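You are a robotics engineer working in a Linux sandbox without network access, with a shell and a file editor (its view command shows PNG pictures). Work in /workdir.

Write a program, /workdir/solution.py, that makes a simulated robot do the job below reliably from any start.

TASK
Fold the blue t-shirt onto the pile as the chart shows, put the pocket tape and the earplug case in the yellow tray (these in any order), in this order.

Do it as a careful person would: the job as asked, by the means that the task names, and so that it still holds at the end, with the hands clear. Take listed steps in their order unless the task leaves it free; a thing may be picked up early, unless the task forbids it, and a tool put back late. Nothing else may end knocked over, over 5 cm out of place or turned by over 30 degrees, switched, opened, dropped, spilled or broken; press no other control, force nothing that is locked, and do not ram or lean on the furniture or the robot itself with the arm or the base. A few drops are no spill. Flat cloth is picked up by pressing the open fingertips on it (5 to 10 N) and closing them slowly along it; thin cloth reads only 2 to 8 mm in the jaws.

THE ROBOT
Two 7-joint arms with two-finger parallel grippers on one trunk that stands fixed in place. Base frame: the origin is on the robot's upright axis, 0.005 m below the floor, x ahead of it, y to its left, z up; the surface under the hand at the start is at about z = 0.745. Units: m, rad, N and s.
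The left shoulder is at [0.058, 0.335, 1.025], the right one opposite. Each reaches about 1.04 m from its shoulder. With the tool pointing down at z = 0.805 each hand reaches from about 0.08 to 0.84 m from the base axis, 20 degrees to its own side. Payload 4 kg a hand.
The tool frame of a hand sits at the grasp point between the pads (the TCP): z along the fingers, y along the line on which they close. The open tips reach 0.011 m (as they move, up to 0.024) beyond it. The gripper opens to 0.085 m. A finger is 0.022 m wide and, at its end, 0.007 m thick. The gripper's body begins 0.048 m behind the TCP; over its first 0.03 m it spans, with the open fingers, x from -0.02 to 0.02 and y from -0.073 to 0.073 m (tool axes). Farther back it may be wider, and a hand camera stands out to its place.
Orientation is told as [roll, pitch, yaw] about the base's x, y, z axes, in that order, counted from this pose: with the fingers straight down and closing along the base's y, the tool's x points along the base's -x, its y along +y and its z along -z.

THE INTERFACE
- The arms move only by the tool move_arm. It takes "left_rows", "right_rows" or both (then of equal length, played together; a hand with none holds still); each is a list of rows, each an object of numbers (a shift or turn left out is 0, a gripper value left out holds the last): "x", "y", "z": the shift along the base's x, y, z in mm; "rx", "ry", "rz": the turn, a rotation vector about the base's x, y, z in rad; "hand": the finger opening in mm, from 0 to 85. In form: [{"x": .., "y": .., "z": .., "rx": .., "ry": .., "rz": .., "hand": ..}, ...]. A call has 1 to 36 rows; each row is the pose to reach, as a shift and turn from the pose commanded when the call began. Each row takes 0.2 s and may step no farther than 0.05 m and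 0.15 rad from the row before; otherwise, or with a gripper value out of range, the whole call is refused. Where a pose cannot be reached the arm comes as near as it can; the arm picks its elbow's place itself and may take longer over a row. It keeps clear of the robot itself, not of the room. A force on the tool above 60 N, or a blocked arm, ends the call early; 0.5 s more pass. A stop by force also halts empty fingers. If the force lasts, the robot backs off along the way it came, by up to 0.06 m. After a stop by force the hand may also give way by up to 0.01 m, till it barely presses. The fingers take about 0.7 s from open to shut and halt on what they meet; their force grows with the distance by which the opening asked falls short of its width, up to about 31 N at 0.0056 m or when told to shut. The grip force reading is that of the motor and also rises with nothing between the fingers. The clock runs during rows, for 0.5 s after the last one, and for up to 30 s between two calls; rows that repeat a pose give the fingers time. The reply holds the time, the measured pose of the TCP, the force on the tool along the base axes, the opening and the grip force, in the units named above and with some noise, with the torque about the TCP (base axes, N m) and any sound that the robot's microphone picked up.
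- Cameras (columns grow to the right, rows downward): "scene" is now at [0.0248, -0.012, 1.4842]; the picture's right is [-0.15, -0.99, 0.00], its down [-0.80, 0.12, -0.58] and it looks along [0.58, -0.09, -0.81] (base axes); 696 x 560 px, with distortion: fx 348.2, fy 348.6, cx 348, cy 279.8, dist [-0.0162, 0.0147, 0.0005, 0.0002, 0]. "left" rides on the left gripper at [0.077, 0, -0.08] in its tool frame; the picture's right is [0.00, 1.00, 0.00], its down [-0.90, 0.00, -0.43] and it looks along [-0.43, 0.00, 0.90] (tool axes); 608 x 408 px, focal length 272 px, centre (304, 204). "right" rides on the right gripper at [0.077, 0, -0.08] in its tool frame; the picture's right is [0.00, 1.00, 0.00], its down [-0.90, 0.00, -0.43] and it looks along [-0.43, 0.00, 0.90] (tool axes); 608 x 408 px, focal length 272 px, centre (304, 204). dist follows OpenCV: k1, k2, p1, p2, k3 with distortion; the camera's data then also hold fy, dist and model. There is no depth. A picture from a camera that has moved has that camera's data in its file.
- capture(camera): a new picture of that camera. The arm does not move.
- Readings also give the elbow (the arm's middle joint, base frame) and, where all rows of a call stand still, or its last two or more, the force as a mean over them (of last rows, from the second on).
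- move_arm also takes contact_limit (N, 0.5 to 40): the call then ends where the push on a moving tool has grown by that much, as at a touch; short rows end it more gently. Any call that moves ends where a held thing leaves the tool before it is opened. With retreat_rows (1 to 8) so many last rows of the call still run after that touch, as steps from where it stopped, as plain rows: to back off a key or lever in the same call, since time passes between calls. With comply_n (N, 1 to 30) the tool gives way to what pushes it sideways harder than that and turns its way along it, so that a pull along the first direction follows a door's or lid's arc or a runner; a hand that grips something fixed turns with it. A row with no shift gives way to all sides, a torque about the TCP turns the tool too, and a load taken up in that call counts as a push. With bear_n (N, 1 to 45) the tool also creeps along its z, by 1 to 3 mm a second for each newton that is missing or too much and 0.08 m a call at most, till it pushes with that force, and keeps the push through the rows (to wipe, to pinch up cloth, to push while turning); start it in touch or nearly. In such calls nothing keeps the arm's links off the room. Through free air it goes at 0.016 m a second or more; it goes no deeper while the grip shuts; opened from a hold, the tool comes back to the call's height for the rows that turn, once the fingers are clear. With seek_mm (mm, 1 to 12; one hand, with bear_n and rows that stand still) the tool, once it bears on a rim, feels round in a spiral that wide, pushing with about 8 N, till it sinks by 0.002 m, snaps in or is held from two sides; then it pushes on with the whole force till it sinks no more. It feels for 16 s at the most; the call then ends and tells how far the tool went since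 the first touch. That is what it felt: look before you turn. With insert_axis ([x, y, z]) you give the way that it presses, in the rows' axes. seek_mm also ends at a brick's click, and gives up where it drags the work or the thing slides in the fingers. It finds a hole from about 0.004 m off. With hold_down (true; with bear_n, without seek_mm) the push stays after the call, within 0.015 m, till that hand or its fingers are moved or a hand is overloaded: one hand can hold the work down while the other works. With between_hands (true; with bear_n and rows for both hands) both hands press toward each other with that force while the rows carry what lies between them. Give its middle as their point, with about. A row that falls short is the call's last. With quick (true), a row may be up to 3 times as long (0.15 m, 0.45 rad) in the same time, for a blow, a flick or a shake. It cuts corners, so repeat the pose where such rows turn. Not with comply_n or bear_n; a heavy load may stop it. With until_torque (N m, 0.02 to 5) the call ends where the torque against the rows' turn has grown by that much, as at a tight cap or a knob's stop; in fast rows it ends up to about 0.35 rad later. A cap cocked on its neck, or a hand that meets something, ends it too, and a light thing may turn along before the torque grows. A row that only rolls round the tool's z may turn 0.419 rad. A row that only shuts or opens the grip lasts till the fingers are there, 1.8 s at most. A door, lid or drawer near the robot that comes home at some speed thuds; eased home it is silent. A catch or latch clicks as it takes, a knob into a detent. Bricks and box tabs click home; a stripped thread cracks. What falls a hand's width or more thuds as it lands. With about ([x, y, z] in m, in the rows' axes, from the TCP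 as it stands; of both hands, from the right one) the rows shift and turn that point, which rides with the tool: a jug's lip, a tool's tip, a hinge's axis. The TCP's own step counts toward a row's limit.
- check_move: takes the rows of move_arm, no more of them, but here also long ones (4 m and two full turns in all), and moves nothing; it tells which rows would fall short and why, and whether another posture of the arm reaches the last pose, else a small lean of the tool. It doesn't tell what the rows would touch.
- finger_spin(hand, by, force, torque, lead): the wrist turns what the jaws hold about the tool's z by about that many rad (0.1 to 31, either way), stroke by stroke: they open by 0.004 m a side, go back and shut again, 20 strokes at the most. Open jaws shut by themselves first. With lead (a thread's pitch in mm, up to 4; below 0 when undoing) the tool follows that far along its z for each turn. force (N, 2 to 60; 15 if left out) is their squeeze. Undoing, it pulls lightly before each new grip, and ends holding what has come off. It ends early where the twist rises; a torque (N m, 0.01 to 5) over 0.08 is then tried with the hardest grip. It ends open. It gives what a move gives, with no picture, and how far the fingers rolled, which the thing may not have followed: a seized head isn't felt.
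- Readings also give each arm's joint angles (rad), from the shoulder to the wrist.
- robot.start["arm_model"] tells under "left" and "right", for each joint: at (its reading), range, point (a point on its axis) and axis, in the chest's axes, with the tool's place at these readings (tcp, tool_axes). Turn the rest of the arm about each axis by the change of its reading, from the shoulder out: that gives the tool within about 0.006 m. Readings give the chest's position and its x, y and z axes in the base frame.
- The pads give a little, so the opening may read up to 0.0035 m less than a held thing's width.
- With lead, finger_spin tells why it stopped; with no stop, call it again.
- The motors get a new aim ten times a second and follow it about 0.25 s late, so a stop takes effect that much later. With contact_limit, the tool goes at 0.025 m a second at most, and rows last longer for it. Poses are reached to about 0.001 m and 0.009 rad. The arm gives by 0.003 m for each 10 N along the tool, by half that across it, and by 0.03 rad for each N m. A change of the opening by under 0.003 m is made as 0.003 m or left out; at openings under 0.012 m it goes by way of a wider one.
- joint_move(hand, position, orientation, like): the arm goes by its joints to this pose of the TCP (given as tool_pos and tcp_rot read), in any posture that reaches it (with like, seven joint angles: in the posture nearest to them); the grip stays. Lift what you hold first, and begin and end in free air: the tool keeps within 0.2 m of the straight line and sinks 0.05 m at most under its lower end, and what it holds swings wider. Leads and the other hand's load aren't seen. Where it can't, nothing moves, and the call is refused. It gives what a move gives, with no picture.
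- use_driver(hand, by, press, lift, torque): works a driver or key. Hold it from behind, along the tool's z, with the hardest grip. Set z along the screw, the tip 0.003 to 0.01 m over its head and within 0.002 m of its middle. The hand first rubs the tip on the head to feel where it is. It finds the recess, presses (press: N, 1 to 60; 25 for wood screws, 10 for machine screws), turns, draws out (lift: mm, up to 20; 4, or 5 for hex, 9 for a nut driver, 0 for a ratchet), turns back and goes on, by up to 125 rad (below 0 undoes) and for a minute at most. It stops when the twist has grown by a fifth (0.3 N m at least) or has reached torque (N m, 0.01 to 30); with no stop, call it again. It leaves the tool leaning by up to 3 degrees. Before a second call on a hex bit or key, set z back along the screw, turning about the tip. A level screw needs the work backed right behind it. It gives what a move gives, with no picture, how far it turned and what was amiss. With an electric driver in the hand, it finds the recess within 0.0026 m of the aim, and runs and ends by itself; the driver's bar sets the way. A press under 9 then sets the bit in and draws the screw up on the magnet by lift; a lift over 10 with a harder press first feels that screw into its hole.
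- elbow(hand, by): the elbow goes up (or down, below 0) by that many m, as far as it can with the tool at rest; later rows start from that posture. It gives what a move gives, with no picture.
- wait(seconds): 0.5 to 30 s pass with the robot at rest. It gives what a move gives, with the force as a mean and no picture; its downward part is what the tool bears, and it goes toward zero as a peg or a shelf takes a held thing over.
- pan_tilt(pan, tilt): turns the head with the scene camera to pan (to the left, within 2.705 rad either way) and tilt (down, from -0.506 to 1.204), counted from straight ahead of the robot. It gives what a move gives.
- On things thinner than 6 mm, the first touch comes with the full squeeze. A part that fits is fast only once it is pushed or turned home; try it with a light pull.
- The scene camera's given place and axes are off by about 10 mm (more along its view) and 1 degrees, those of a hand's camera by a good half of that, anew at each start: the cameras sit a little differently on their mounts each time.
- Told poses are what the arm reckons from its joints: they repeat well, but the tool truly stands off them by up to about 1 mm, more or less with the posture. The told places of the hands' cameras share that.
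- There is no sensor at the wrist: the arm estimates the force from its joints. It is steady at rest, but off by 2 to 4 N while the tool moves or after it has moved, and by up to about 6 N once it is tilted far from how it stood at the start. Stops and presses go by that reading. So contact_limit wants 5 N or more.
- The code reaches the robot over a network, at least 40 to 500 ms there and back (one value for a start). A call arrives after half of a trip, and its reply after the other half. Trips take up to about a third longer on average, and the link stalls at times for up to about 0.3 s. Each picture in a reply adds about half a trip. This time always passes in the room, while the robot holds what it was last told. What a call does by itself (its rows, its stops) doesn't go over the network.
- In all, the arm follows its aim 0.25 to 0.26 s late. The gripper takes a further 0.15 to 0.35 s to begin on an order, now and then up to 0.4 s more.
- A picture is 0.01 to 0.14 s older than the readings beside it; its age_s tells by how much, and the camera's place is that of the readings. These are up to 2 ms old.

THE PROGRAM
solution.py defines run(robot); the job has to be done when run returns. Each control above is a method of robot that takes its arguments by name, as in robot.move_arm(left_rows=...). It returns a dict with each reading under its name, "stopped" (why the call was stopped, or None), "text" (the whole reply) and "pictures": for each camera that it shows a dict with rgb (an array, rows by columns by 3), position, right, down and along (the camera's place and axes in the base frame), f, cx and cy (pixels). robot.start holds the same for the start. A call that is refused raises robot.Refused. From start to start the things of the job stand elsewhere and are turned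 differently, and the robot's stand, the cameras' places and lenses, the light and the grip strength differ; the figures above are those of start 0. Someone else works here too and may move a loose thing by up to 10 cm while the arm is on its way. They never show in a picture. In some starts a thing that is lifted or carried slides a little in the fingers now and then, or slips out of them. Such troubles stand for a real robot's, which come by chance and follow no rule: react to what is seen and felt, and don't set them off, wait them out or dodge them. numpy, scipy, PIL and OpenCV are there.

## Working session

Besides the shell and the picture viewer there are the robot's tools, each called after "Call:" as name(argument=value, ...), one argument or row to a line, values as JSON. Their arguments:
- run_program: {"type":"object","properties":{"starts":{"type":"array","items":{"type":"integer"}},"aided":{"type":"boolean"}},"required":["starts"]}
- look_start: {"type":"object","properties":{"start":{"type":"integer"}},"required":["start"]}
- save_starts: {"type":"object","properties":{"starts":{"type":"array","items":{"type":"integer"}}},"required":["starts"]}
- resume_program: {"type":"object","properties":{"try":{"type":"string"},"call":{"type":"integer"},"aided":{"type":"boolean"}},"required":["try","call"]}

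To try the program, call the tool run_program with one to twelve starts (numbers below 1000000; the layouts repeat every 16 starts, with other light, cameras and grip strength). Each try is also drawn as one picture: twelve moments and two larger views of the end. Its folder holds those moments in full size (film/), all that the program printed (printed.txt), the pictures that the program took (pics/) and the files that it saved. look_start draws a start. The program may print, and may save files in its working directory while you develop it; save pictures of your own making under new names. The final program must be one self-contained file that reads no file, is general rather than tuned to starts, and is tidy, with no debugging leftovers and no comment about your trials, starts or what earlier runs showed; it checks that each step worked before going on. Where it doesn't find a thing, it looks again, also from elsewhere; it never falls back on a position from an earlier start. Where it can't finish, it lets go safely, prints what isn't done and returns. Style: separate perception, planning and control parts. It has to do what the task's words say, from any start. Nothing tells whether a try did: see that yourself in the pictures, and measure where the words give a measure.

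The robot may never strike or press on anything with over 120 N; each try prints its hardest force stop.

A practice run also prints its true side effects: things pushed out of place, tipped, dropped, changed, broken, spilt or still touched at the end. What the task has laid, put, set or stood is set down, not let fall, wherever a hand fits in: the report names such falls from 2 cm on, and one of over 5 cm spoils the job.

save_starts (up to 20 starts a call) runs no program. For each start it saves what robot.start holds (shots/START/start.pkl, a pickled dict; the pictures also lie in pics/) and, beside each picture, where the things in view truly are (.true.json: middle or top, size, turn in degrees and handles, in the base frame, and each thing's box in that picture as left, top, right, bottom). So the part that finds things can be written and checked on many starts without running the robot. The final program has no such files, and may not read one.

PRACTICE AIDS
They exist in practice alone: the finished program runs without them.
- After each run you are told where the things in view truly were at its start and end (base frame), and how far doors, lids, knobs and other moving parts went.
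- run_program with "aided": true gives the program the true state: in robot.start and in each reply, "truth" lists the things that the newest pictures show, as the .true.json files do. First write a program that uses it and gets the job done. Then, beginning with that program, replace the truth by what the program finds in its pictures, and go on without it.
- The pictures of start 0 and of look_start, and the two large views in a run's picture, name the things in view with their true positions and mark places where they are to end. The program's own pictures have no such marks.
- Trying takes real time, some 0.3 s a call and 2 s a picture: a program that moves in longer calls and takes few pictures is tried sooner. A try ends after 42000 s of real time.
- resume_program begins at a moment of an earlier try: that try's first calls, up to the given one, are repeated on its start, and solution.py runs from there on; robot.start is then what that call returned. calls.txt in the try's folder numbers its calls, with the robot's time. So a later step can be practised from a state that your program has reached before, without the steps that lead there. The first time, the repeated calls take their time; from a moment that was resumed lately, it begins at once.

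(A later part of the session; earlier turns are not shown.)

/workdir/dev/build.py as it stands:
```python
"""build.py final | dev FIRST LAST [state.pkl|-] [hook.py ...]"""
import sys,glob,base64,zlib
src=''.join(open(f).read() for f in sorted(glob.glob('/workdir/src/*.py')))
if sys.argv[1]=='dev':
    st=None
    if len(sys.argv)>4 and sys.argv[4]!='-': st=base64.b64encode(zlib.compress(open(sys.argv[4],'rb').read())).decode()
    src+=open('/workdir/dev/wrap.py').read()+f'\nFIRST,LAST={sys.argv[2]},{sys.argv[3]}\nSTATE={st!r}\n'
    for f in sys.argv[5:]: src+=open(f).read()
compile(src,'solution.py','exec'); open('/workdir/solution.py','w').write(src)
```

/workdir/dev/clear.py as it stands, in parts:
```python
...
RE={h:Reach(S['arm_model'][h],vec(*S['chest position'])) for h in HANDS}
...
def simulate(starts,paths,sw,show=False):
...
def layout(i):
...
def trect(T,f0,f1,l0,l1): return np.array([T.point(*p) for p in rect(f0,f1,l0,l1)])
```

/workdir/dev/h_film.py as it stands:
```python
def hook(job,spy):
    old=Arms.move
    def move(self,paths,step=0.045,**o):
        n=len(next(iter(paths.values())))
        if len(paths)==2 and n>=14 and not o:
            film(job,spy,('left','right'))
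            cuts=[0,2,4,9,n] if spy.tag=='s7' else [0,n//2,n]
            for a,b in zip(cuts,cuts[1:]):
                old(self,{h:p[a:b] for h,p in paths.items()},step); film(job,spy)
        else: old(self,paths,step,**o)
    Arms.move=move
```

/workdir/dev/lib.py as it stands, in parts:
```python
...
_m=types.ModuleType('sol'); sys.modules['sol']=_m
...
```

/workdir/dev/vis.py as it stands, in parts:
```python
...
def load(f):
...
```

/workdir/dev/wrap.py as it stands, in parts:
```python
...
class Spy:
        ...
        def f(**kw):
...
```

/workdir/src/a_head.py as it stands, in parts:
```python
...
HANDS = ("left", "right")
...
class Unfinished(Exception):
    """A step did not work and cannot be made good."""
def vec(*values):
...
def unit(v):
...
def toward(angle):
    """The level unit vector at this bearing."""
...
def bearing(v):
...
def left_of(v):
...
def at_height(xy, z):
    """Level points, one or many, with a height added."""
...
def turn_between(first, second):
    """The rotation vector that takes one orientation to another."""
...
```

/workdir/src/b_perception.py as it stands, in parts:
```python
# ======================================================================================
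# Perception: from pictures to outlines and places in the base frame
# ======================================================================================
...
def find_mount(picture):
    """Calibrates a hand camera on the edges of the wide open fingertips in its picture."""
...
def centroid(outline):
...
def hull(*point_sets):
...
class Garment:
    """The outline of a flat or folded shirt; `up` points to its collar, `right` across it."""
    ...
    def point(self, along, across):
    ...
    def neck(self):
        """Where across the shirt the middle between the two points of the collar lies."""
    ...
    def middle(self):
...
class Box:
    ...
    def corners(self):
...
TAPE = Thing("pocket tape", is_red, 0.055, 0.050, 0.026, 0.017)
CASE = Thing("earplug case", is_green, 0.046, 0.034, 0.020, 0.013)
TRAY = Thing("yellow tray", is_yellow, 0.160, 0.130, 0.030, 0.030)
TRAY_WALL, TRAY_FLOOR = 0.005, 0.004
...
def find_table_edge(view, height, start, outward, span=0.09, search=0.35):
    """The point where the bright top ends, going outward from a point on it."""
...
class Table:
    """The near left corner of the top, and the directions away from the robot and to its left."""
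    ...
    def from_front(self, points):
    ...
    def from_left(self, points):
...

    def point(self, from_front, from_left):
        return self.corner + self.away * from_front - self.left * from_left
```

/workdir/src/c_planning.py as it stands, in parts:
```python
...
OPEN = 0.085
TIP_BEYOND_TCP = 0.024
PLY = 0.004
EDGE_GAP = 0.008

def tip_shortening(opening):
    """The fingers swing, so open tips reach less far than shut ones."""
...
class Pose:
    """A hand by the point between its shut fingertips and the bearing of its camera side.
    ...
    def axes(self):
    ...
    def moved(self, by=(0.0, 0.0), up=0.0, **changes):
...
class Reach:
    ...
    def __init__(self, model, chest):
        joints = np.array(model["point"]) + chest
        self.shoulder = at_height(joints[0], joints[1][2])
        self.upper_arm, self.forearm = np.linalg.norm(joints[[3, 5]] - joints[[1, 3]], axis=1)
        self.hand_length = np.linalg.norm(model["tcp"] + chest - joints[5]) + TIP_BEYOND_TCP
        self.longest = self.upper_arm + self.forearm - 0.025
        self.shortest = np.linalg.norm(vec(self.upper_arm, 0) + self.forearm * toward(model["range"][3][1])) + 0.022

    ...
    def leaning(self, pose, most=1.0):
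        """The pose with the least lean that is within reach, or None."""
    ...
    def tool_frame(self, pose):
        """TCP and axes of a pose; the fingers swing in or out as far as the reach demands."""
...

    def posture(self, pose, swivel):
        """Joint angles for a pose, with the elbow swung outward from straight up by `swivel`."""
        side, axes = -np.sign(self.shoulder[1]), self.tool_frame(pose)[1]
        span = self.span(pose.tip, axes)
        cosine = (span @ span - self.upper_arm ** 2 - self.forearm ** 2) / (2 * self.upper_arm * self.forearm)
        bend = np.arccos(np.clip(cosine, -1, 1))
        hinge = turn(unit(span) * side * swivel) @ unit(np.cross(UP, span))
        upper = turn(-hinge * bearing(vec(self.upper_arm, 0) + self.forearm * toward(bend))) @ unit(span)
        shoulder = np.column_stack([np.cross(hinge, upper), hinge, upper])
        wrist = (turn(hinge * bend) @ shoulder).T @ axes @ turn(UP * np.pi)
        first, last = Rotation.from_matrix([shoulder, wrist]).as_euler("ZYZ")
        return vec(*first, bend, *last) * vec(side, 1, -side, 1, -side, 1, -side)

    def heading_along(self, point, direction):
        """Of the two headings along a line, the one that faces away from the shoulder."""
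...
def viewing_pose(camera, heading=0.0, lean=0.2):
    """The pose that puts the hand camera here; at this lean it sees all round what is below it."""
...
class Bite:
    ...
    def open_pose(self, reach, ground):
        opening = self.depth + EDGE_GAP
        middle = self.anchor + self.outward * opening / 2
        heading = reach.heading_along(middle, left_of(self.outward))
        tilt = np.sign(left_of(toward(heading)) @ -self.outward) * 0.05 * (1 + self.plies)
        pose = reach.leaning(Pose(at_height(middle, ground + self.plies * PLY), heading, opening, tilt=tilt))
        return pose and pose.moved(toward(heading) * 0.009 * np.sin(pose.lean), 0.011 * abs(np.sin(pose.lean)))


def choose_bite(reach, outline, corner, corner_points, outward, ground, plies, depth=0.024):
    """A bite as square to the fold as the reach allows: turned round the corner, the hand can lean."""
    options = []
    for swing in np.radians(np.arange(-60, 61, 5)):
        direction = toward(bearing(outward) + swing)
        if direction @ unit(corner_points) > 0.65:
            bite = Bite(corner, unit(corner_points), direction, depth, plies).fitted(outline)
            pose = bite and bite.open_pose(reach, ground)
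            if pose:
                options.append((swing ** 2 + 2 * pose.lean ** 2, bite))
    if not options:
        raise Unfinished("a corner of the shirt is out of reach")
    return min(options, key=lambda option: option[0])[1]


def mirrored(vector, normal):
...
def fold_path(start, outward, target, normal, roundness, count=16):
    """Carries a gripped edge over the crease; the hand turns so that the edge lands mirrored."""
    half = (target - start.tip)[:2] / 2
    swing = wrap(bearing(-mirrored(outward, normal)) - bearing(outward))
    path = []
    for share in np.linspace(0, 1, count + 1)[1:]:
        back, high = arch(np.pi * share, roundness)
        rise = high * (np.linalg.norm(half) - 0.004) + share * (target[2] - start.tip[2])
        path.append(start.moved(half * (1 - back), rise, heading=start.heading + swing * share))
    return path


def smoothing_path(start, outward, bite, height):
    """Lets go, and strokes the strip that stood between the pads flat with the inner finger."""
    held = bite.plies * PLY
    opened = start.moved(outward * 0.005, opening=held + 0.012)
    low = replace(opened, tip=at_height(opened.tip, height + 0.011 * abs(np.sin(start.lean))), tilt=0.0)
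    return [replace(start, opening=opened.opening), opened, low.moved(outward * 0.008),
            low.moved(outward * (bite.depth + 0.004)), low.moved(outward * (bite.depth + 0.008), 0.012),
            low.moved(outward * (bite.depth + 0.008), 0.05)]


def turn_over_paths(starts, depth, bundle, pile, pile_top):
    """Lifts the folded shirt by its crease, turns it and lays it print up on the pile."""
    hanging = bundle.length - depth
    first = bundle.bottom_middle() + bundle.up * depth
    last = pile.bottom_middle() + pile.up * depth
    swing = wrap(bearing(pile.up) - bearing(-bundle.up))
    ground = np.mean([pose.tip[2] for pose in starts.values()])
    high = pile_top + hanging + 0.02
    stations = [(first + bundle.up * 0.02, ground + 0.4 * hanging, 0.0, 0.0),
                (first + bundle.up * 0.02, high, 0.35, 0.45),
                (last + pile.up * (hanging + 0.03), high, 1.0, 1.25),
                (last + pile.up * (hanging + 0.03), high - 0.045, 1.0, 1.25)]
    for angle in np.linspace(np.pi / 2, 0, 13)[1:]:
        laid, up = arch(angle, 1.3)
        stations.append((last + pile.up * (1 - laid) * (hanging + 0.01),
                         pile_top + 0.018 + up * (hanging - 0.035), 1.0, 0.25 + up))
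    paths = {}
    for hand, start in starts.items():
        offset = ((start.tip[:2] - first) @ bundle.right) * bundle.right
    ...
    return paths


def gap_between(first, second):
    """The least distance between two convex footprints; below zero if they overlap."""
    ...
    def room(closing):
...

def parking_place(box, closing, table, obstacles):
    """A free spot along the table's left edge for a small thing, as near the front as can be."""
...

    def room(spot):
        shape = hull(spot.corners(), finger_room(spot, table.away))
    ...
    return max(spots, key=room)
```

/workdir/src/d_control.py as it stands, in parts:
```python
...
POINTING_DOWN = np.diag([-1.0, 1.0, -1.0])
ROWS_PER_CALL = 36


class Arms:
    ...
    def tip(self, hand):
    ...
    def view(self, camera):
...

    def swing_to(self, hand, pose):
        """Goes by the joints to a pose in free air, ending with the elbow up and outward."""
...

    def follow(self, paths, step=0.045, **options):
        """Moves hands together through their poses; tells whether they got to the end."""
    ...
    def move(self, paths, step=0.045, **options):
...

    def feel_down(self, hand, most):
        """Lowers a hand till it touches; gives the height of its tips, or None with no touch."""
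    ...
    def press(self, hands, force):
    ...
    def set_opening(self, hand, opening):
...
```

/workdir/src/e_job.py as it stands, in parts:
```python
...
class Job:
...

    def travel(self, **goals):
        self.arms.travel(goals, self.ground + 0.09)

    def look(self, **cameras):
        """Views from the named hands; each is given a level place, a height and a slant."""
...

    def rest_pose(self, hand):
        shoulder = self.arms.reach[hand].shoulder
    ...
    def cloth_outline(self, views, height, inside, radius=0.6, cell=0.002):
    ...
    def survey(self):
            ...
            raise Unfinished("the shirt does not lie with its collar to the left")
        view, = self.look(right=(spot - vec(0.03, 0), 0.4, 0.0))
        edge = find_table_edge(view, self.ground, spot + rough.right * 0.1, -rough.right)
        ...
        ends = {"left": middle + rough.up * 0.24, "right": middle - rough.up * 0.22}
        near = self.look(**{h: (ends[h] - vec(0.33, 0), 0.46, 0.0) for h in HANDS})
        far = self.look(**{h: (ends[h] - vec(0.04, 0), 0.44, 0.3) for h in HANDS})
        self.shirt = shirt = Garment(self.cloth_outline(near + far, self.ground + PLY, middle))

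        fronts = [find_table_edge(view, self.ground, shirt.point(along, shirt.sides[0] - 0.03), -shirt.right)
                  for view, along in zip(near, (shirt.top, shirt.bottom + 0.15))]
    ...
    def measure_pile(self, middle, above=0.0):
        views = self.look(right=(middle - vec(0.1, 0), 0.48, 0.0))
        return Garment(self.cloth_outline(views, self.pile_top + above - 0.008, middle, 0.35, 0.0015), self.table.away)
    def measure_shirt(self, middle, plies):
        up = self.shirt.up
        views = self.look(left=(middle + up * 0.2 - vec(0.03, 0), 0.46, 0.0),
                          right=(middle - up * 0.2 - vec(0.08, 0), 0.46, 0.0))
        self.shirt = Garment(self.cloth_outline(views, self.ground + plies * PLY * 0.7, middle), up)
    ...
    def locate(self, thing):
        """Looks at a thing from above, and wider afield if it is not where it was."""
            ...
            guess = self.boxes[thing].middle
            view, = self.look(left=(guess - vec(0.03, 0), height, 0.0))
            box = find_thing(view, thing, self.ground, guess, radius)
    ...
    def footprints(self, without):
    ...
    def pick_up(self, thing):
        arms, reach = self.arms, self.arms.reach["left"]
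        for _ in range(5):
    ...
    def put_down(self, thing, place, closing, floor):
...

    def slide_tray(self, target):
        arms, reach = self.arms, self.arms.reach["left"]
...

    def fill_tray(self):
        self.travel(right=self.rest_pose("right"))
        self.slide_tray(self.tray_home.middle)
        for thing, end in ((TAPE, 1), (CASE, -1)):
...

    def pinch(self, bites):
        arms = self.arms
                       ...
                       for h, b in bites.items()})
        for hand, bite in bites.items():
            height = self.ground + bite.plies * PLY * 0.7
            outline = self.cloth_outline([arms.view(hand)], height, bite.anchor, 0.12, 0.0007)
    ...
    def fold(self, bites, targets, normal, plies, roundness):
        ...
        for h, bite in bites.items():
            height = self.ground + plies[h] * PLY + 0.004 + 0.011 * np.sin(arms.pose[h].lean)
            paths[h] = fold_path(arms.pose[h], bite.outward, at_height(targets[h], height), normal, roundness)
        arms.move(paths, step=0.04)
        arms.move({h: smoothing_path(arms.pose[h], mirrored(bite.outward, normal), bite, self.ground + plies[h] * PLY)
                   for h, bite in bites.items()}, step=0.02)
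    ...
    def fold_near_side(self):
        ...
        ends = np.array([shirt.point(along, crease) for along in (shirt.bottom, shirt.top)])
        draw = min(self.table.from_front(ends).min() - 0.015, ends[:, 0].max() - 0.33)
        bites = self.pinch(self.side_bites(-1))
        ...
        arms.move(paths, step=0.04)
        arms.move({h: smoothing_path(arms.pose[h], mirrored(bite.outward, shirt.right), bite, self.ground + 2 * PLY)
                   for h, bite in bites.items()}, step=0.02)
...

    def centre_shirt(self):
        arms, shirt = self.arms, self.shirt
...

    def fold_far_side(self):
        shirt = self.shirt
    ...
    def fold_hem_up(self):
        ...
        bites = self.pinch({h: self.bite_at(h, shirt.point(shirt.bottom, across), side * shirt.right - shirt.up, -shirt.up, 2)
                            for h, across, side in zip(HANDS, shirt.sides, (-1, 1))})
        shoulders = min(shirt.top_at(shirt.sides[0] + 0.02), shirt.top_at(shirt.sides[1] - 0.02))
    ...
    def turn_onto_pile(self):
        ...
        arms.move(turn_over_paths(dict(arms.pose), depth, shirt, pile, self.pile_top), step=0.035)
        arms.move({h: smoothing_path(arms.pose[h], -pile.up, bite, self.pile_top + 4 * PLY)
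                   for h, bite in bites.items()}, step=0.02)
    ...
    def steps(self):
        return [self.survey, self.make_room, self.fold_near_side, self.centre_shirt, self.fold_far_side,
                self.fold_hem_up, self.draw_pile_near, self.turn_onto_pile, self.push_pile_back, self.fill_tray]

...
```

```bash
cd /workdir && sed -i 's/self.upper_arm + self.forearm - 0.025/self.upper_arm + self.forearm - 0.018/; s/swing \*\* 2 + 2 \* pose.lean \*\* 2/swing ** 2 + LEANW * pose.lean ** 2/' src/c_planning.py && cat > /tmp/t.py <<'EOF'
exec(open('/workdir/dev/clear.py').read())
g=0.74
for i in (0,2,3,5,8,11,12,14):
  for w,xmin in ((4,0.33),(12,0.33),(4,0.38),(12,0.38)):
    _m.LEANW=w
    T=layout(i); f0=max(0.015,xmin-T.point(0,0.7)[0])
    l0=max(0.005,T.point(f0,0)[1]-0.41)
    sh=Garment(trect(T,f0,f0+0.278,l0,l0+0.7),vec(0,1))
    B={h:choose_bite(RE[h],sh.outline,sh.point(sh.bottom,a),s*sh.right-sh.up,-sh.up,g,2) for h,a,s in zip(HANDS,sh.sides,(-1,1))}
    st={h:B[h].open_pose(RE[h],g) for h in HANDS}
    paths={h:fold_path(st[h],B[h].outward,st[h].tip+at_height(sh.up*0.61,0.01),sh.up,1.25) for h in HANDS}
    e=paths['right'][-1]; sw=np.linalg.norm(turn_between(e.axes(),RE['right'].tool_frame(e)[1]))
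    print(i,w,xmin,st['left'].tip[:2],f"h {st['left'].heading:.2f} lean {st['left'].lean:.2f} endswing {sw:.2f}",simulate(st,paths,dict(left=0.3,right=1.3))[0])
EOF
python3 /tmp/t.py
```

```text
0 4 0.33 [ 0.367 -0.283] h -0.09 lean 0.08 endswing 0.32 (0.146, 3.0, 2.6, 16)
0 12 0.33 [ 0.367 -0.283] h -0.09 lean 0.08 endswing 0.32 (0.146, 3.0, 2.6, 16)
0 4 0.38 [ 0.401 -0.284] h -0.17 lean 0.14 endswing 0.39 (0.146, 3.0, 2.6, 16)
0 12 0.38 [ 0.4   -0.285] h -0.26 lean 0.12 endswing 0.39 (0.147, 3.0, 2.6, 15.5)
2 4 0.33 [ 0.351 -0.276] h 0.10 lean 0.04 endswing 0.23 (0.138, 3.0, 2.6, 16)
2 12 0.33 [ 0.351 -0.276] h 0.10 lean 0.04 endswing 0.23 (0.138, 3.0, 2.6, 16)
2 4 0.38 [ 0.401 -0.279] h -0.16 lean 0.12 endswing 0.33 (0.149, 3.0, 2.6, 15.75)
2 12 0.38 [ 0.401 -0.279] h -0.16 lean 0.12 endswing 0.33 (0.149, 3.0, 2.6, 15.75)
3 4 0.33 [ 0.376 -0.324] h -0.32 lean 0.22 endswing 0.23 (0.132, 2.0, 0.4, 0.25)
3 12 0.33 [ 0.368 -0.327] h -0.58 lean 0.14 endswing 0.23 (0.143, 2.0, 0.4, 0.25)
3 4 0.38 [ 0.399 -0.325] h -0.41 lean 0.22 endswing 0.28 (0.14, 2.0, 0.5, 0.25)
3 12 0.38 [ 0.389 -0.324] h -0.67 lean 0.14 endswing 0.28 (0.151, 2.0, 0.5, 0.25)
5 4 0.33 [ 0.349 -0.343] h -0.43 lean 0.22 endswing 0.15 (0.123, 2.0, 0.4, 0.25)
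5 12 0.33 [ 0.343 -0.343] h -0.61 lean 0.16 endswing 0.15 (0.13, 2.0, 0.4, 0.25)
5 4 0.38 [ 0.399 -0.343] h -0.43 lean 0.28 endswing 0.26 (0.133, 2.0, 0.4, 0.25)
5 12 0.38 [ 0.39  -0.342] h -0.69 lean 0.18 endswing 0.26 (0.147, 2.0, 0.5, 0.25)
8 4 0.33 [ 0.351 -0.301] h -0.18 lean 0.12 endswing 0.29 (0.152, 3.0, 2.6, 16)
8 12 0.33 [ 0.349 -0.303] h -0.35 lean 0.08 endswing 0.29 (0.151, 3.0, 2.6, 16)
8 4 0.38 [ 0.4   -0.308] h -0.35 lean 0.18 endswing 0.40 (0.15, 3.0, 2.6, 16)
8 12 0.38 [ 0.398 -0.31 ] h -0.53 lean 0.14 endswing 0.40 (0.154, 3.0, 2.6, 14.5)
11 4 0.33 [ 0.359 -0.349] h -0.49 lean 0.24 endswing 0.19 (0.129, 2.0, 0.4, 0.25)
11 12 0.33 [ 0.352 -0.35 ] h -0.66 lean 0.18 endswing 0.19 (0.137, 2.0, 0.4, 0.25)
11 4 0.38 [ 0.399 -0.351] h -0.49 lean 0.30 endswing 0.28 (0.136, 2.0, 0.4, 0.25)
11 12 0.38 [ 0.389 -0.35 ] h -0.75 lean 0.20 endswing 0.28 (0.152, 2.0, 0.4, 0.25)
12 4 0.33 [ 0.396 -0.335] h -0.40 lean 0.26 endswing 0.30 (0.14, 2.0, 0.4, 0.25)
12 12 0.33 [ 0.388 -0.337] h -0.66 lean 0.18 endswing 0.30 (0.153, 2.0, 0.5, 0.25)
12 4 0.38 [ 0.399 -0.336] h -0.49 lean 0.24 endswing 0.31 (0.146, 2.0, 0.5, 0.25)
12 12 0.38 [ 0.392 -0.337] h -0.66 lean 0.18 endswing 0.31 (0.154, 2.0, 0.5, 0.25)
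14 4 0.33 [ 0.409 -0.285] h -0.21 lean 0.14 endswing 0.44 (0.143, 3.0, 2.6, 16)
14 12 0.33 [ 0.409 -0.286] h -0.30 lean 0.12 endswing 0.44 (0.144, 3.0, 2.6, 16)
14 4 0.38 [ 0.409 -0.285] h -0.21 lean 0.14 endswing 0.44 (0.143, 3.0, 2.6, 16)
14 12 0.38 [ 0.409 -0.286] h -0.30 lean 0.12 endswing 0.44 (0.144, 3.0, 2.6, 16)
```

```bash
cd /workdir && python3 - <<'EOF'
def sub(p,*pairs):
    s=open(p).read()
    for a,b in pairs:
        if isinstance(a,tuple):
            i=s.index(a[0]); j=s.index(a[1],i); s=s[:i]+b+s[j:]
        else:
            assert s.count(a)==1,(a,s.count(a)); s=s.replace(a,b)
    open(p,'w').write(s)
open('dev/sub.py','w').write('''def sub(p,*pairs):
    p='/workdir/src/'+p; s=open(p).read()
    for a,b in pairs:
        if isinstance(a,tuple):
            i=s.index(a[0]); j=s.index(a[1],i) if a[1] else len(s); s=s[:i]+b+s[j:]
        else:
            assert s.count(a)==1,(a,s.count(a)); s=s.replace(a,b)
    open(p,'w').write(s)
''')
sub('src/c_planning.py',('LEANW','12'),
('''    def posture(self''','''    def resting(self, pose, height):
        """The pose raised or lowered so that its lowest fingertip corner is at this height."""
        x, y, z = np.abs(self.tool_frame(pose)[1][2])
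        below = x * FINGER_WIDTH / 2 + y * (pose.opening / 2 + FINGER_THICKNESS) - z * tip_shortening(pose.opening)
        return replace(pose, tip=at_height(pose.tip, height + below))

    def posture(self'''),
('PLY = 0.004\n','FINGER_WIDTH, FINGER_THICKNESS = 0.022, 0.007\nPLY = 0.004\n'),
('''        return pose and pose.moved(toward(heading) * 0.009 * np.sin(pose.lean), 0.011 * abs(np.sin(pose.lean)))
''','''        return pose and reach.resting(pose.moved(toward(heading) * 0.009 * np.sin(pose.lean)), ground + 0.002)
'''),
('''        path.append(start.moved(half * (1 - back), rise, heading=start.heading + swing * share))
''','''        path.append(start.moved(half * (1 - back), rise, heading=start.heading + swing * share,
                                tilt=start.tilt * (1 - share)))
'''),
(('def smoothing_path','def turn_over_paths'),'''def smoothing_path(reach, start, outward, bite, height):
    """Lets go, and strokes the strip that stood between the pads flat with the inner finger."""
    opened = start.moved(outward * 0.005, opening=bite.plies * PLY + 0.012)
    low = reach.resting(replace(opened, tilt=0.0), height)
    return [replace(start, opening=opened.opening), opened, low.moved(outward * 0.008),
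            low.moved(outward * (bite.depth + 0.004)), low.moved(outward * (bite.depth + 0.008), 0.012),
            low.moved(outward * (bite.depth + 0.008), 0.05)]


'''),
(('def parking_place',None) if 0 else ('def parking_place','    def room(spot)'),'''def parking_place(box, closing, table, from_front, obstacles):
    """A free spot for a small thing on a line across the table, as near its left edge as can be."""
    along = table.away if abs(box.along @ closing) > 0.7 else table.left
    spots = [replace(box, middle=table.point(from_front, left), along=along) for left in np.arange(0.04, 0.13, 0.003)]

'''))
sub('src/d_control.py',
(('    def swing_to','    def follow'),'''    def swing_to(self, hand, pose, swivel=SWIVEL):
        """Goes by the joints to a pose in free air; tells whether there was a way."""
        reach = self.reach[hand]
        tcp, axes = reach.tool_frame(pose)
        angles = Rotation.from_matrix(axes @ POINTING_DOWN).as_euler("xyz")
        try:
            self.reading = self.robot.joint_move(hand=hand, position=tcp.tolist(), orientation=angles.tolist(),
                                                 like=reach.posture(pose, swivel).tolist())
        except self.robot.Refused:
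            return False
        self.pose[hand] = replace(pose, tip=self.tip(hand), opening=self.pose[hand].opening)
        return not self.reading["stopped"]

    def posture_error(self, hand, swivel):
        wanted = self.reach[hand].posture(self.pose[hand], swivel)
        return np.abs(wanted - self.reading[hand + "_joint angles"]).max()

'''),
('ROWS_PER_CALL = 36\n','ROWS_PER_CALL = 36\nSWIVEL = 0.6\n'),
(('    def travel','    def feel_down'),'''    def travel(self, goals, clear, swivel=SWIVEL):
        """Takes empty hands to their goals, with the fingertips above `clear` and the elbows outward."""
        def raised(pose):
            return pose.moved(up=max(0.0, clear - pose.tip[2]))
        arrived = self.follow({h: [raised(self.pose[h]), raised(goal)] for h, goal in goals.items()})
        astray = [h for h in goals if not arrived or self.posture_error(h, swivel) > 0.6]
        for _ in range(2):
            astray = [h for h in astray if not self.swing_to(h, raised(goals[h]), swivel)]
        if not arrived or any(goal.tip[2] < clear for goal in goals.values()):
            self.move({hand: [raised(goal), goal] for hand, goal in goals.items()})

'''))
sub('src/e_job.py',
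(('    def look','    def rest_pose'),'''    def look(self, height, lean=0.2, **places):
        """Views from the named hands, each with its camera this high over its place."""
        self.travel(**{h: viewing_pose(at_height(xy, self.ground + height), lean=lean) for h, xy in places.items()})
        return [self.arms.view(hand) for hand in places]

'''),
('self.look(right=(spot - vec(0.03, 0), 0.4, 0.0))','self.look(0.4, right=spot)'),
('self.look(**{h: (ends[h] - vec(0.33, 0), 0.46, 0.0) for h in HANDS})','self.look(0.46, 0.3, **{h: ends[h] - vec(0.3, 0) for h in HANDS})'),
('self.look(**{h: (ends[h] - vec(0.04, 0), 0.44, 0.3) for h in HANDS})','self.look(0.44, 0.75, **{h: ends[h] - vec(0.04, 0) for h in HANDS})'),
('self.look(right=(middle - vec(0.1, 0), 0.48, 0.0))','self.look(0.48, 0.4, right=middle - vec(0.1, 0))'),
('''self.look(left=(middle + up * 0.2 - vec(0.03, 0), 0.46, 0.0),
                          right=(middle - up * 0.2 - vec(0.08, 0), 0.46, 0.0))''','''self.look(0.46, 0.3, left=middle + up * 0.2, right=middle - up * 0.2 - vec(0.04, 0))'''),
('self.look(left=(guess - vec(0.03, 0), height, 0.0))','self.look(height, left=guess)'),
(('    def slide_tray','    def fill_tray'),'''    def slide_tray(self, *route):
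        """Slides the tray by its left wall through these places."""
        arms, reach, target = self.arms, self.arms.reach["left"], route[-1]
        for _ in range(4):
            tray = self.locate(TRAY)
            if np.linalg.norm(tray.middle - target) < 0.012:
                return
            heading = reach.heading_along(tray.middle, tray.along)
            wall = tray.middle + left_of(toward(heading)) * (TRAY.width - TRAY_WALL) / 2 - toward(heading) * 0.04
            grip = Pose(at_height(wall, self.ground + 0.012), heading, 0.028)
            shifts = [place - tray.middle for place in route]
            lean = max(reach.leaning(grip.moved(shift)).lean for shift in [vec(0, 0)] + shifts)
            grip = reach.resting(replace(grip, lean=lean), self.ground + 0.01)
            self.travel(left=grip.moved(up=0.03))
            if arms.follow({"left": [grip]}, step=0.005, contact_limit=8):
                arms.set_opening("left", 0.0)
                held = arms.pose["left"]
                path = [held.moved(shift, 0.002) for shift in [vec(0, 0)] + shifts]
                if arms.follow({"left": path + [held.moved(shifts[-1])]}, step=0.02):
                    route = route[-1:]
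                arms.set_opening("left", grip.opening)
                self.boxes[TRAY] = replace(tray, middle=tray.middle + (arms.tip("left") - held.tip)[:2])
        raise Unfinished("the tray could not be moved")

    def make_room(self):
        table = self.table
        self.travel(right=self.rest_pose("right"))
        for thing in (TAPE, CASE, TRAY):
            self.locate(thing)
        self.tray_home = tray = self.boxes[TRAY]
        self.front_margin = max(0.015, 0.355 - table.point(0, 0.7)[0])
        behind = self.front_margin + self.pile.width + 0.065
        self.tray_bend = table.point(behind + 0.15, table.from_left(tray.middle))
        self.slide_tray(self.tray_bend, table.point(behind + 0.15, 0.085))
        for thing in sorted((TAPE, CASE), key=lambda t: -table.from_front(self.boxes[t].middle)):
            for _ in range(4):
                closing = self.pick_up(thing)
                spot = parking_place(self.boxes[thing], closing, table, behind, self.footprints(thing))
                self.put_down(thing, spot.middle, table.away, 0.0)
                if np.linalg.norm(self.locate(thing).middle - spot.middle) < 0.015:
                    break

'''),
('self.slide_tray(self.tray_home.middle)','self.slide_tray(self.tray_bend, self.tray_home.middle)'),
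(('    def pinch','        for hand, bite in bites.items():\n            height'),'''    def pinch(self, bites, crossed=False):
        arms = self.arms
        above = {h: b.open_pose(arms.reach[h], self.ground).moved(up=0.06, opening=OPEN) for h, b in bites.items()}
        if crossed:
            arms.travel({"right": above["right"]}, self.ground + 0.09, 1.4)
            self.travel(left=above["left"])
        else:
            self.travel(**above)
'''),
('''            height = self.ground + plies[h] * PLY + 0.004 + 0.011 * np.sin(arms.pose[h].lean)
            paths[h] = fold_path(arms.pose[h], bite.outward, at_height(targets[h], height), normal, roundness)
''','''            height = self.ground + plies[h] * PLY + 0.004
            paths[h] = fold_path(arms.pose[h], bite.outward, at_height(targets[h], height), normal, roundness)
            paths[h][-1] = arms.reach[h].resting(paths[h][-1], height)
'''),
('smoothing_path(arms.pose[h], mirrored(bite.outward, normal)','smoothing_path(arms.reach[h], arms.pose[h], mirrored(bite.outward, normal)'),
('smoothing_path(arms.pose[h], mirrored(bite.outward, shirt.right)','smoothing_path(arms.reach[h], arms.pose[h], mirrored(bite.outward, shirt.right)'),
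('smoothing_path(arms.pose[h], -pile.up','smoothing_path(arms.reach[h], arms.pose[h], -pile.up'),
('min(self.table.from_front(ends).min() - 0.015, ends[:, 0].max() - 0.33)','self.table.from_front(ends).min() - self.front_margin'),
(('    def centre_shirt','    def fold_far_side'),'''    def slide_shirt(self, margin, leftmost, plies):
        arms, shirt, table = self.arms, self.shirt, self.table
        across = (shirt.neck() + centroid(shirt.outline) @ shirt.right) / 2
        collar = shirt.point(shirt.top, across)
        shift = table.left * min(table.from_left(collar) - margin, leftmost - collar[1])
        pose = Pose(at_height(collar - shirt.up * 0.045, self.ground), bearing(-shirt.up), 0.06)
        self.travel(left=arms.reach["left"].resting(pose, self.ground + PLY + 0.002))
        arms.press(["left"], 5)
        arms.move({"left": [arms.pose["left"].moved(shift)]}, step=0.02, bear_n=5)
        self.measure_shirt(shirt.middle() + shift, plies)

    def centre_shirt(self):
        self.slide_shirt(0.135, 0.29, 1)

    def centre_strip(self):
        self.slide_shirt(0.003, 0.39, 2)

'''),
('''                            for h, across, side in zip(HANDS, shirt.sides, (-1, 1))})''','''                            for h, across, side in zip(HANDS, shirt.sides, (-1, 1))}, crossed=True)'''),
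('self.fold_far_side,\n','self.fold_far_side, self.centre_strip,\n'))
EOF
sed -i "s/spy.tag=='s7'/spy.tag=='s8'/; s/if len(paths)==2 and n>=14 and not o:/if len(paths)==2 and n>=14 and not o and spy.tag in ('s6','s8'):/" dev/h_film.py
python3 dev/build.py dev 0 11 - dev/h_film.py
```

```text
(no output)
```

Call:
run_program(
  starts=[0,5,12],
  aided=true,
)

```text
start 0: the program ran to its end; ended at 44 s after 19 calls; force stops 0; side effects: none; picture: runs/010_start0/film.png
truly, at the start (base frame, m): blue t-shirt middle [0.732, -0.195, 0.747], its own corners (two of the hem, then the upper outer ends) [[0.981, -0.563, 0.747], [0.484, -0.563, 0.747], [0.37, -0.013, 0.747], [1.094, -0.013, 0.746]], the middle of its top edge [0.732, 0.118, 0.747], 100% lying open; pocket tape middle [0.387, 0.184, 0.758], turned -173.0 degrees; yellow tray top [0.537, 0.229, 0.749], turned -90.0 degrees; earplug case middle [0.394, 0.355, 0.755], turned 70.0 degrees; yellow tray middle [0.537, 0.229, 0.76], turned -90.0 degrees
truly, at the end (base frame, m): blue t-shirt middle [0.732, -0.195, 0.747], its own corners (two of the hem, then the upper outer ends) [[0.981, -0.563, 0.747], [0.484, -0.563, 0.747], [0.37, -0.013, 0.747], [1.094, -0.013, 0.746]], the middle of its top edge [0.732, 0.118, 0.747], 100% lying open; pocket tape middle [0.387, 0.184, 0.758], turned -173.0 degrees; yellow tray top [0.537, 0.229, 0.749], turned -90.0 degrees; earplug case middle [0.394, 0.355, 0.755], turned 70.0 degrees; yellow tray middle [0.537, 0.229, 0.76], turned -90.0 degrees
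FAILED in survey TypeError("unsupported operand type(s) for -: 'NoneType' and 'float'")
real 32

start 5: the program ran to its end; ended at 45 s after 19 calls; force stops 0; side effects: none; picture: runs/010_start5/film.png
truly, at the start (base frame, m): blue t-shirt middle [0.683, -0.281, 0.74], its own corners (two of the hem, then the upper outer ends) [[0.932, -0.647, 0.74], [0.435, -0.649, 0.74], [0.32, -0.1, 0.739], [1.044, -0.097, 0.739]], the middle of its top edge [0.682, 0.032, 0.74], 100% lying open; pocket tape middle [0.359, 0.125, 0.751], turned -89.0 degrees; yellow tray top [0.486, 0.143, 0.742], turned -90.0 degrees; earplug case middle [0.395, 0.287, 0.748], turned -93.0 degrees; yellow tray middle [0.486, 0.143, 0.753], turned -90.0 degrees
truly, at the end (base frame, m): blue t-shirt middle [0.683, -0.281, 0.74], its own corners (two of the hem, then the upper outer ends) [[0.932, -0.647, 0.74], [0.435, -0.649, 0.74], [0.32, -0.1, 0.739], [1.044, -0.097, 0.739]], the middle of its top edge [0.682, 0.032, 0.74], 100% lying open; pocket tape middle [0.359, 0.125, 0.751], turned -89.0 degrees; yellow tray top [0.486, 0.143, 0.742], turned -90.0 degrees; earplug case middle [0.395, 0.287, 0.748], turned -93.0 degrees; yellow tray middle [0.486, 0.143, 0.753], turned -90.0 degrees
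FAILED in survey TypeError("unsupported operand type(s) for -: 'NoneType' and 'float'")
real 34

start 12: the program ran to its end; ended at 33 s after 17 calls; force stops 0; side effects: none; picture: runs/010_start12/film.png
truly, at the start (base frame, m): blue t-shirt middle [0.762, -0.294, 0.747], its own corners (two of the hem, then the upper outer ends) [[0.992, -0.673, 0.747], [0.495, -0.649, 0.747], [0.41, -0.094, 0.747], [1.133, -0.13, 0.746]], the middle of its top edge [0.778, 0.019, 0.747], 100% lying open; pocket tape middle [0.456, 0.038, 0.758], turned -86.0 degrees; yellow tray top [0.589, 0.14, 0.749], turned -93.0 degrees; earplug case middle [0.491, 0.26, 0.755], turned -162.0 degrees; yellow tray middle [0.589, 0.14, 0.76], turned -93.0 degrees
truly, at the end (base frame, m): blue t-shirt middle [0.762, -0.294, 0.747], its own corners (two of the hem, then the upper outer ends) [[0.992, -0.673, 0.747], [0.495, -0.649, 0.747], [0.41, -0.094, 0.747], [1.133, -0.13, 0.746]], the middle of its top edge [0.778, 0.019, 0.747], 100% lying open; pocket tape middle [0.456, 0.038, 0.758], turned -86.0 degrees; yellow tray top [0.589, 0.14, 0.749], turned -93.0 degrees; earplug case middle [0.491, 0.26, 0.755], turned -162.0 degrees; yellow tray middle [0.589, 0.14, 0.76], turned -93.0 degrees
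FAILED in survey TypeError("unsupported operand type(s) for -: 'NoneType' and 'float'")
real 24
```

```bash
cd /workdir && python3 - <<'EOF'
exec(open('dev/sub.py').read())
sub('b_perception.py',('''    def point(self, from_front, from_left):
        return self.corner + self.away * from_front - self.left * from_left
''','''    def point(self, from_front, from_left):
        return self.corner + self.away * from_front - self.left * from_left


def find_table(left_view, right_view, height, shirt):
    """The table from two views above its front edge, or None."""
    fronts = [find_table_edge(view, height, shirt.point(view.place[:2] @ shirt.up, shirt.sides[0] - 0.03), -shirt.right)
              for view in (left_view, right_view)]
    side = find_table_edge(left_view, height, shirt.point(shirt.top + 0.05, shirt.sides[0] + 0.1), shirt.up, 0.15)
    if any(edge is None for edge in (*fronts, side)):
        return None
    left = unit(fronts[0] - fronts[1])
    return Table(fronts[0] + left * ((side - fronts[0]) @ left), -left_of(left), left)
'''))
sub('c_planning.py',('def parking_place','''def sliding_route(box, target, table, obstacles):
    """The way to slide a thing, straight or with one bend, that keeps best clear of the others."""
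    back = max(table.from_front(box.middle), table.from_front(target))
    routes = [[target]] + [[table.point(back, left), target] for left in np.arange(0.1, 0.3, 0.01)]

    def room(route):
        shapes = [box.corners() + place - box.middle for place in [box.middle] + route]
        return min([0.025] + [gap_between(hull(a, b), o) for a, b in zip(shapes, shapes[1:]) for o in obstacles])
    return max(routes, key=room)


def parking_place'''))
sub('e_job.py',(('        fronts = [find_table_edge','        for thing in (TAPE, CASE, TRAY):\n            self.boxes'),'''        self.table = find_table(*near, self.ground, shirt)
'''),
('def slide_tray(self, *route):','def slide_tray(self, target, cloth=()):'),
('arms, reach, target = self.arms, self.arms.reach["left"], route[-1]','arms, reach = self.arms, self.arms.reach["left"]'),
('            shifts = [place','            route = sliding_route(tray, target, self.table, [*self.footprints(TRAY), *cloth])\n            shifts = [place'),
('''                if arms.follow({"left": path + [held.moved(shifts[-1])]}, step=0.02):
                    route = route[-1:]
''','''                arms.follow({"left": path + [held.moved(shifts[-1])]}, step=0.02)
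'''),
('''        self.tray_bend = table.point(behind + 0.15, table.from_left(tray.middle))
        self.slide_tray(self.tray_bend, table.point(behind + 0.15, 0.085))''','''        self.slide_tray(table.point(behind + 0.15, 0.085), [hull(self.shirt.outline)])'''),
('self.slide_tray(self.tray_bend, self.tray_home.middle)','self.slide_tray(self.tray_home.middle)'))
exec(open('/workdir/dev/clear.py').read())
for i in (0,5,12):
    run=f'010_start{i}'; st=pickle.load(open(f'shots/{i}/start.pkl','rb'))
    job=types.SimpleNamespace(arms=types.SimpleNamespace(mount={h:find_mount(st['pictures'][h]) for h in HANDS}))
    ns=[int(f.split('/v')[-1][:3]) for f in sorted(glob.glob(f'runs/{run}/v*.jpg'))][2:6]; vs=[view(run,n,job) for n in ns]
    g=float(re.search(r'ground (\S+)',open(f'runs/{run}/log.txt').read())[1])
    T0=layout(i); sh=Garment(Job.cloth_outline(None,vs,g+0.004,T0.point(0.4,0.7))); T=find_table(*vs[:2],g,sh); print(T,T0)
EOF
grep -v capture runs/010_start0/log.txt | cut -c1-220 | head -32
```

```text
Table(corner=array([0.329, 0.448]), away=array([ 1.   , -0.005]), left=array([0.005, 1.   ])) Table(corner=array([0.332, 0.448]), away=array([1., 0.]), left=array([-0.,  1.]))
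Table(corner=array([0.275, 0.36 ]), away=array([ 1., -0.]), left=array([0., 1.])) Table(corner=array([0.281, 0.36 ]), away=array([1.   , 0.004]), left=array([-0.004,  1.   ]))
Table(corner=array([0.386, 0.369]), away=array([ 0.999, -0.046]), left=array([0.046, 0.999])) Table(corner=array([0.394, 0.368]), away=array([ 0.999, -0.048]), left=array([0.048, 0.999]))
=== STEP 0 survey
1 joint_move t=7.6 real=5 {'hand': 'left'}
      l [0.3894, 0.53, 1.0689] F [1.8, -1.5, 2.2] w 0.0852 g 0.1 q [-1.4  0.4 -1.3  1.6  0.4  1.5  0.1]
2 joint_move t=15.2 real=9 {'hand': 'right'}
      r [0.3904, -0.5299, 1.0689] F [0.2, -0.7, -0.2] w 0.0852 g 0.1 q [-1.4  0.4 -1.3  1.6  0.4  1.5  0.1]
4 move_arm t=17.4 real=12 {'right_rows': 5}
      r [0.358, -0.3585, 1.0515] F [0.7, -1.0, -0.8] w 0.0852 g 0.1 q [-2.   0.3 -2.1  2.   0.3  1.1 -0.2]
6 move_arm t=20.5 real=14 {'right_rows': 6}
      r [0.385, -0.359, 0.8582] F [0.7, -0.8, 1.7] w 0.0 g 25.3 q [-2.5 -0.5 -2.1  2.1 -0.6  0.8  0.8]
7 joint_move t=25.7 real=17 {'hand': 'right'}
      r [0.3853, -0.3586, 0.8587] F [0.0, -0.4, 1.3] w 0.0 g 24.8 q [-0.9  0.6 -1.1  2.1  0.7  0.8 -0.7]
8 move_arm t=27.0 real=18 {'right_rows': 3}
      r [0.3853, -0.3577, 0.8044] F [0.3, -0.6, 0.6] w 0.0 g 25.1 q [-0.7  0.7 -0.9  2.2  0.9  0.7 -0.8]
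9 move_arm t=29.9 real=20 {'right_rows': 21, 'contact_limit': 6} stopped in row 11 (right hand): the force on the tool changed by as much as was asked; the commanded pose now lies on the row's line, as far along as the t
      r [0.3863, -0.358, 0.769] F [0.6, -0.7, 2.0] w 0.0 g 24.8 q [-0.6  0.7 -0.8  2.2  1.   0.6 -1. ]
10 move_arm t=34.3 real=23 {'left_rows': 15, 'right_rows': 15}
      l [0.3841, 0.0246, 1.1063] F [0.0, -0.3, 0.9] w 0.0852 g 0.0 q [-1.5 -0.3 -2.1  1.5 -0.1  1.3 -0.6]
      r [0.3813, -0.4357, 1.1059] F [-0.8, -0.2, -0.8] w 0.0848 g 0.0 q [-1.9  0.5 -2.   1.8  0.5  1.3 -0.2]
11 joint_move t=39.9 real=26 {'hand': 'left'}
      l [0.3841, 0.0239, 1.1063] F [1.3, 0.6, 0.7] w 0.0852 g 0.1 q [ 0.   0.4 -1.3  1.5  0.7  1.5 -1.4]
14 move_arm t=42.6 real=29 {'left_rows': 8, 'right_rows': 8}
      l [0.6928, 0.0242, 1.074] F [1.7, -0.1, 4.6] w 0.0852 g 0.1 q [ 0.1  0.7 -1.   1.3  1.3  1.1 -1.3]
      r [0.6902, -0.436, 1.0733] F [1.5, 1.4, 0.2] w 0.0848 g 0.0 q [-0.9  0.6 -1.1  1.6  0.8  0.6 -0.4]
Traceback (most recent call last):
  File "solution.py", line 1076, in run
    try: step()
         ~~~~^^
  File "solution.py", line 763, in survey
    self.table = Table(fronts[0] + left * ((side - fronts[0]) @ left), -left_of(left), left)
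                                            ~~~~~^~~~~~~~~~~
TypeError: unsupported operand type(s) for -: 'NoneType' and 'float'
```

```bash
cd /workdir && python3 dev/build.py dev 0 11 - dev/h_film.py
```

```text
(no output)
```

Call:
run_program(
  starts=[0,5,12],
  aided=true,
)

```text
start 0: the program ran to its end; ended at 355 s after 178 calls; force stops 0; side effects: ww tray was pushed out of place; ww pile is still touched; ww pile is still touched; picture: runs/011_start0/film.png
truly, at the start (base frame, m): blue t-shirt middle [0.732, -0.195, 0.747], its own corners (two of the hem, then the upper outer ends) [[0.981, -0.563, 0.747], [0.484, -0.563, 0.747], [0.37, -0.013, 0.747], [1.094, -0.013, 0.746]], the middle of its top edge [0.732, 0.118, 0.747], 100% lying open; pocket tape middle [0.387, 0.184, 0.758], turned -173.0 degrees; yellow tray top [0.537, 0.229, 0.749], turned -90.0 degrees; earplug case middle [0.394, 0.355, 0.755], turned 70.0 degrees; yellow tray middle [0.537, 0.229, 0.76], turned -90.0 degrees
truly, at the end (base frame, m): blue t-shirt middle [0.56, -0.775, 0.794], its own corners (two of the hem, then the upper outer ends) [[0.716, -0.684, 0.791], [0.712, -0.899, 0.788], [0.649, -0.759, 0.802], [0.619, -0.776, 0.789]], the middle of its top edge [0.738, -0.789, 0.786], 31% lying open; pocket tape middle [0.691, 0.345, 0.758], turned -90.0 degrees; yellow tray top [0.839, 0.365, 0.749], turned -90.0 degrees; earplug case middle [0.692, 0.409, 0.755], turned 90.0 degrees; folded t-shirt middle [0.588, -0.741, 0.754], turned -92.0 degrees; folded t-shirt middle [0.568, -0.763, 0.775], turned -91.0 degrees; folding chart middle [0.919, -0.791, 0.878], turned -91.0 degrees
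FAILED in push_pile_back Unfinished('a move fell short (out of reach)')
real 1693

start 5: the program ran to its end; ended at 202 s after 104 calls; force stops 0; side effects: ww tray was pushed out of place; ww tee is still touched; picture: runs/011_start5/film.png
truly, at the start (base frame, m): blue t-shirt middle [0.683, -0.281, 0.74], its own corners (two of the hem, then the upper outer ends) [[0.932, -0.647, 0.74], [0.435, -0.649, 0.74], [0.32, -0.1, 0.739], [1.044, -0.097, 0.739]], the middle of its top edge [0.682, 0.032, 0.74], 100% lying open; pocket tape middle [0.359, 0.125, 0.751], turned -89.0 degrees; yellow tray top [0.486, 0.143, 0.742], turned -90.0 degrees; earplug case middle [0.395, 0.287, 0.748], turned -93.0 degrees; yellow tray middle [0.486, 0.143, 0.753], turned -90.0 degrees
truly, at the end (base frame, m): blue t-shirt middle [0.503, -0.11, 0.745], its own corners (two of the hem, then the upper outer ends) [[0.526, -0.471, 0.752], [0.457, -0.473, 0.749], [0.575, 0.069, 0.747], [0.48, 0.053, 0.77]], the middle of its top edge [0.501, 0.2, 0.74], 52% lying open; pocket tape middle [0.689, 0.26, 0.751], turned -92.0 degrees; earplug case middle [0.689, 0.319, 0.748], turned -90.0 degrees; folded t-shirt middle [0.496, -0.845, 0.767], turned -81.0 degrees; folded t-shirt middle [0.512, -0.841, 0.747], turned -84.0 degrees; yellow tray middle [0.839, 0.276, 0.753], turned -90.0 degrees
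FAILED in fold_far_side Unfinished('a move fell short (stopped in row 16 (right hand): the held thing left the tool; the commanded pose is now the measured one)')
real 570

start 12: the program ran to its end; ended at 175 s after 93 calls; force stops 0; side effects: ww tray was pushed out of place; ww tee is still touched; picture: runs/011_start12/film.png
truly, at the start (base frame, m): blue t-shirt middle [0.762, -0.294, 0.747], its own corners (two of the hem, then the upper outer ends) [[0.992, -0.673, 0.747], [0.495, -0.649, 0.747], [0.41, -0.094, 0.747], [1.133, -0.13, 0.746]], the middle of its top edge [0.778, 0.019, 0.747], 100% lying open; pocket tape middle [0.456, 0.038, 0.758], turned -86.0 degrees; yellow tray top [0.589, 0.14, 0.749], turned -93.0 degrees; earplug case middle [0.491, 0.26, 0.755], turned -162.0 degrees; yellow tray middle [0.589, 0.14, 0.76], turned -93.0 degrees
truly, at the end (base frame, m): blue t-shirt middle [0.528, -0.11, 0.752], its own corners (two of the hem, then the upper outer ends) [[0.56, -0.475, 0.751], [0.465, -0.468, 0.756], [0.607, 0.063, 0.758], [0.474, 0.045, 0.76]], the middle of its top edge [0.543, 0.201, 0.747], 54% lying open; pocket tape middle [0.731, 0.25, 0.758], turned -90.0 degrees; earplug case middle [0.733, 0.31, 0.755], turned -93.0 degrees; folded t-shirt middle [0.578, -0.843, 0.774], turned -85.0 degrees; folded t-shirt middle [0.594, -0.841, 0.754], turned -88.0 degrees; yellow tray middle [0.878, 0.26, 0.76], turned -93.0 degrees
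FAILED in fold_far_side Unfinished('a move fell short (stopped in row 16 (right hand): the held thing left the tool; the commanded pose is now the measured one)')
real 554
```

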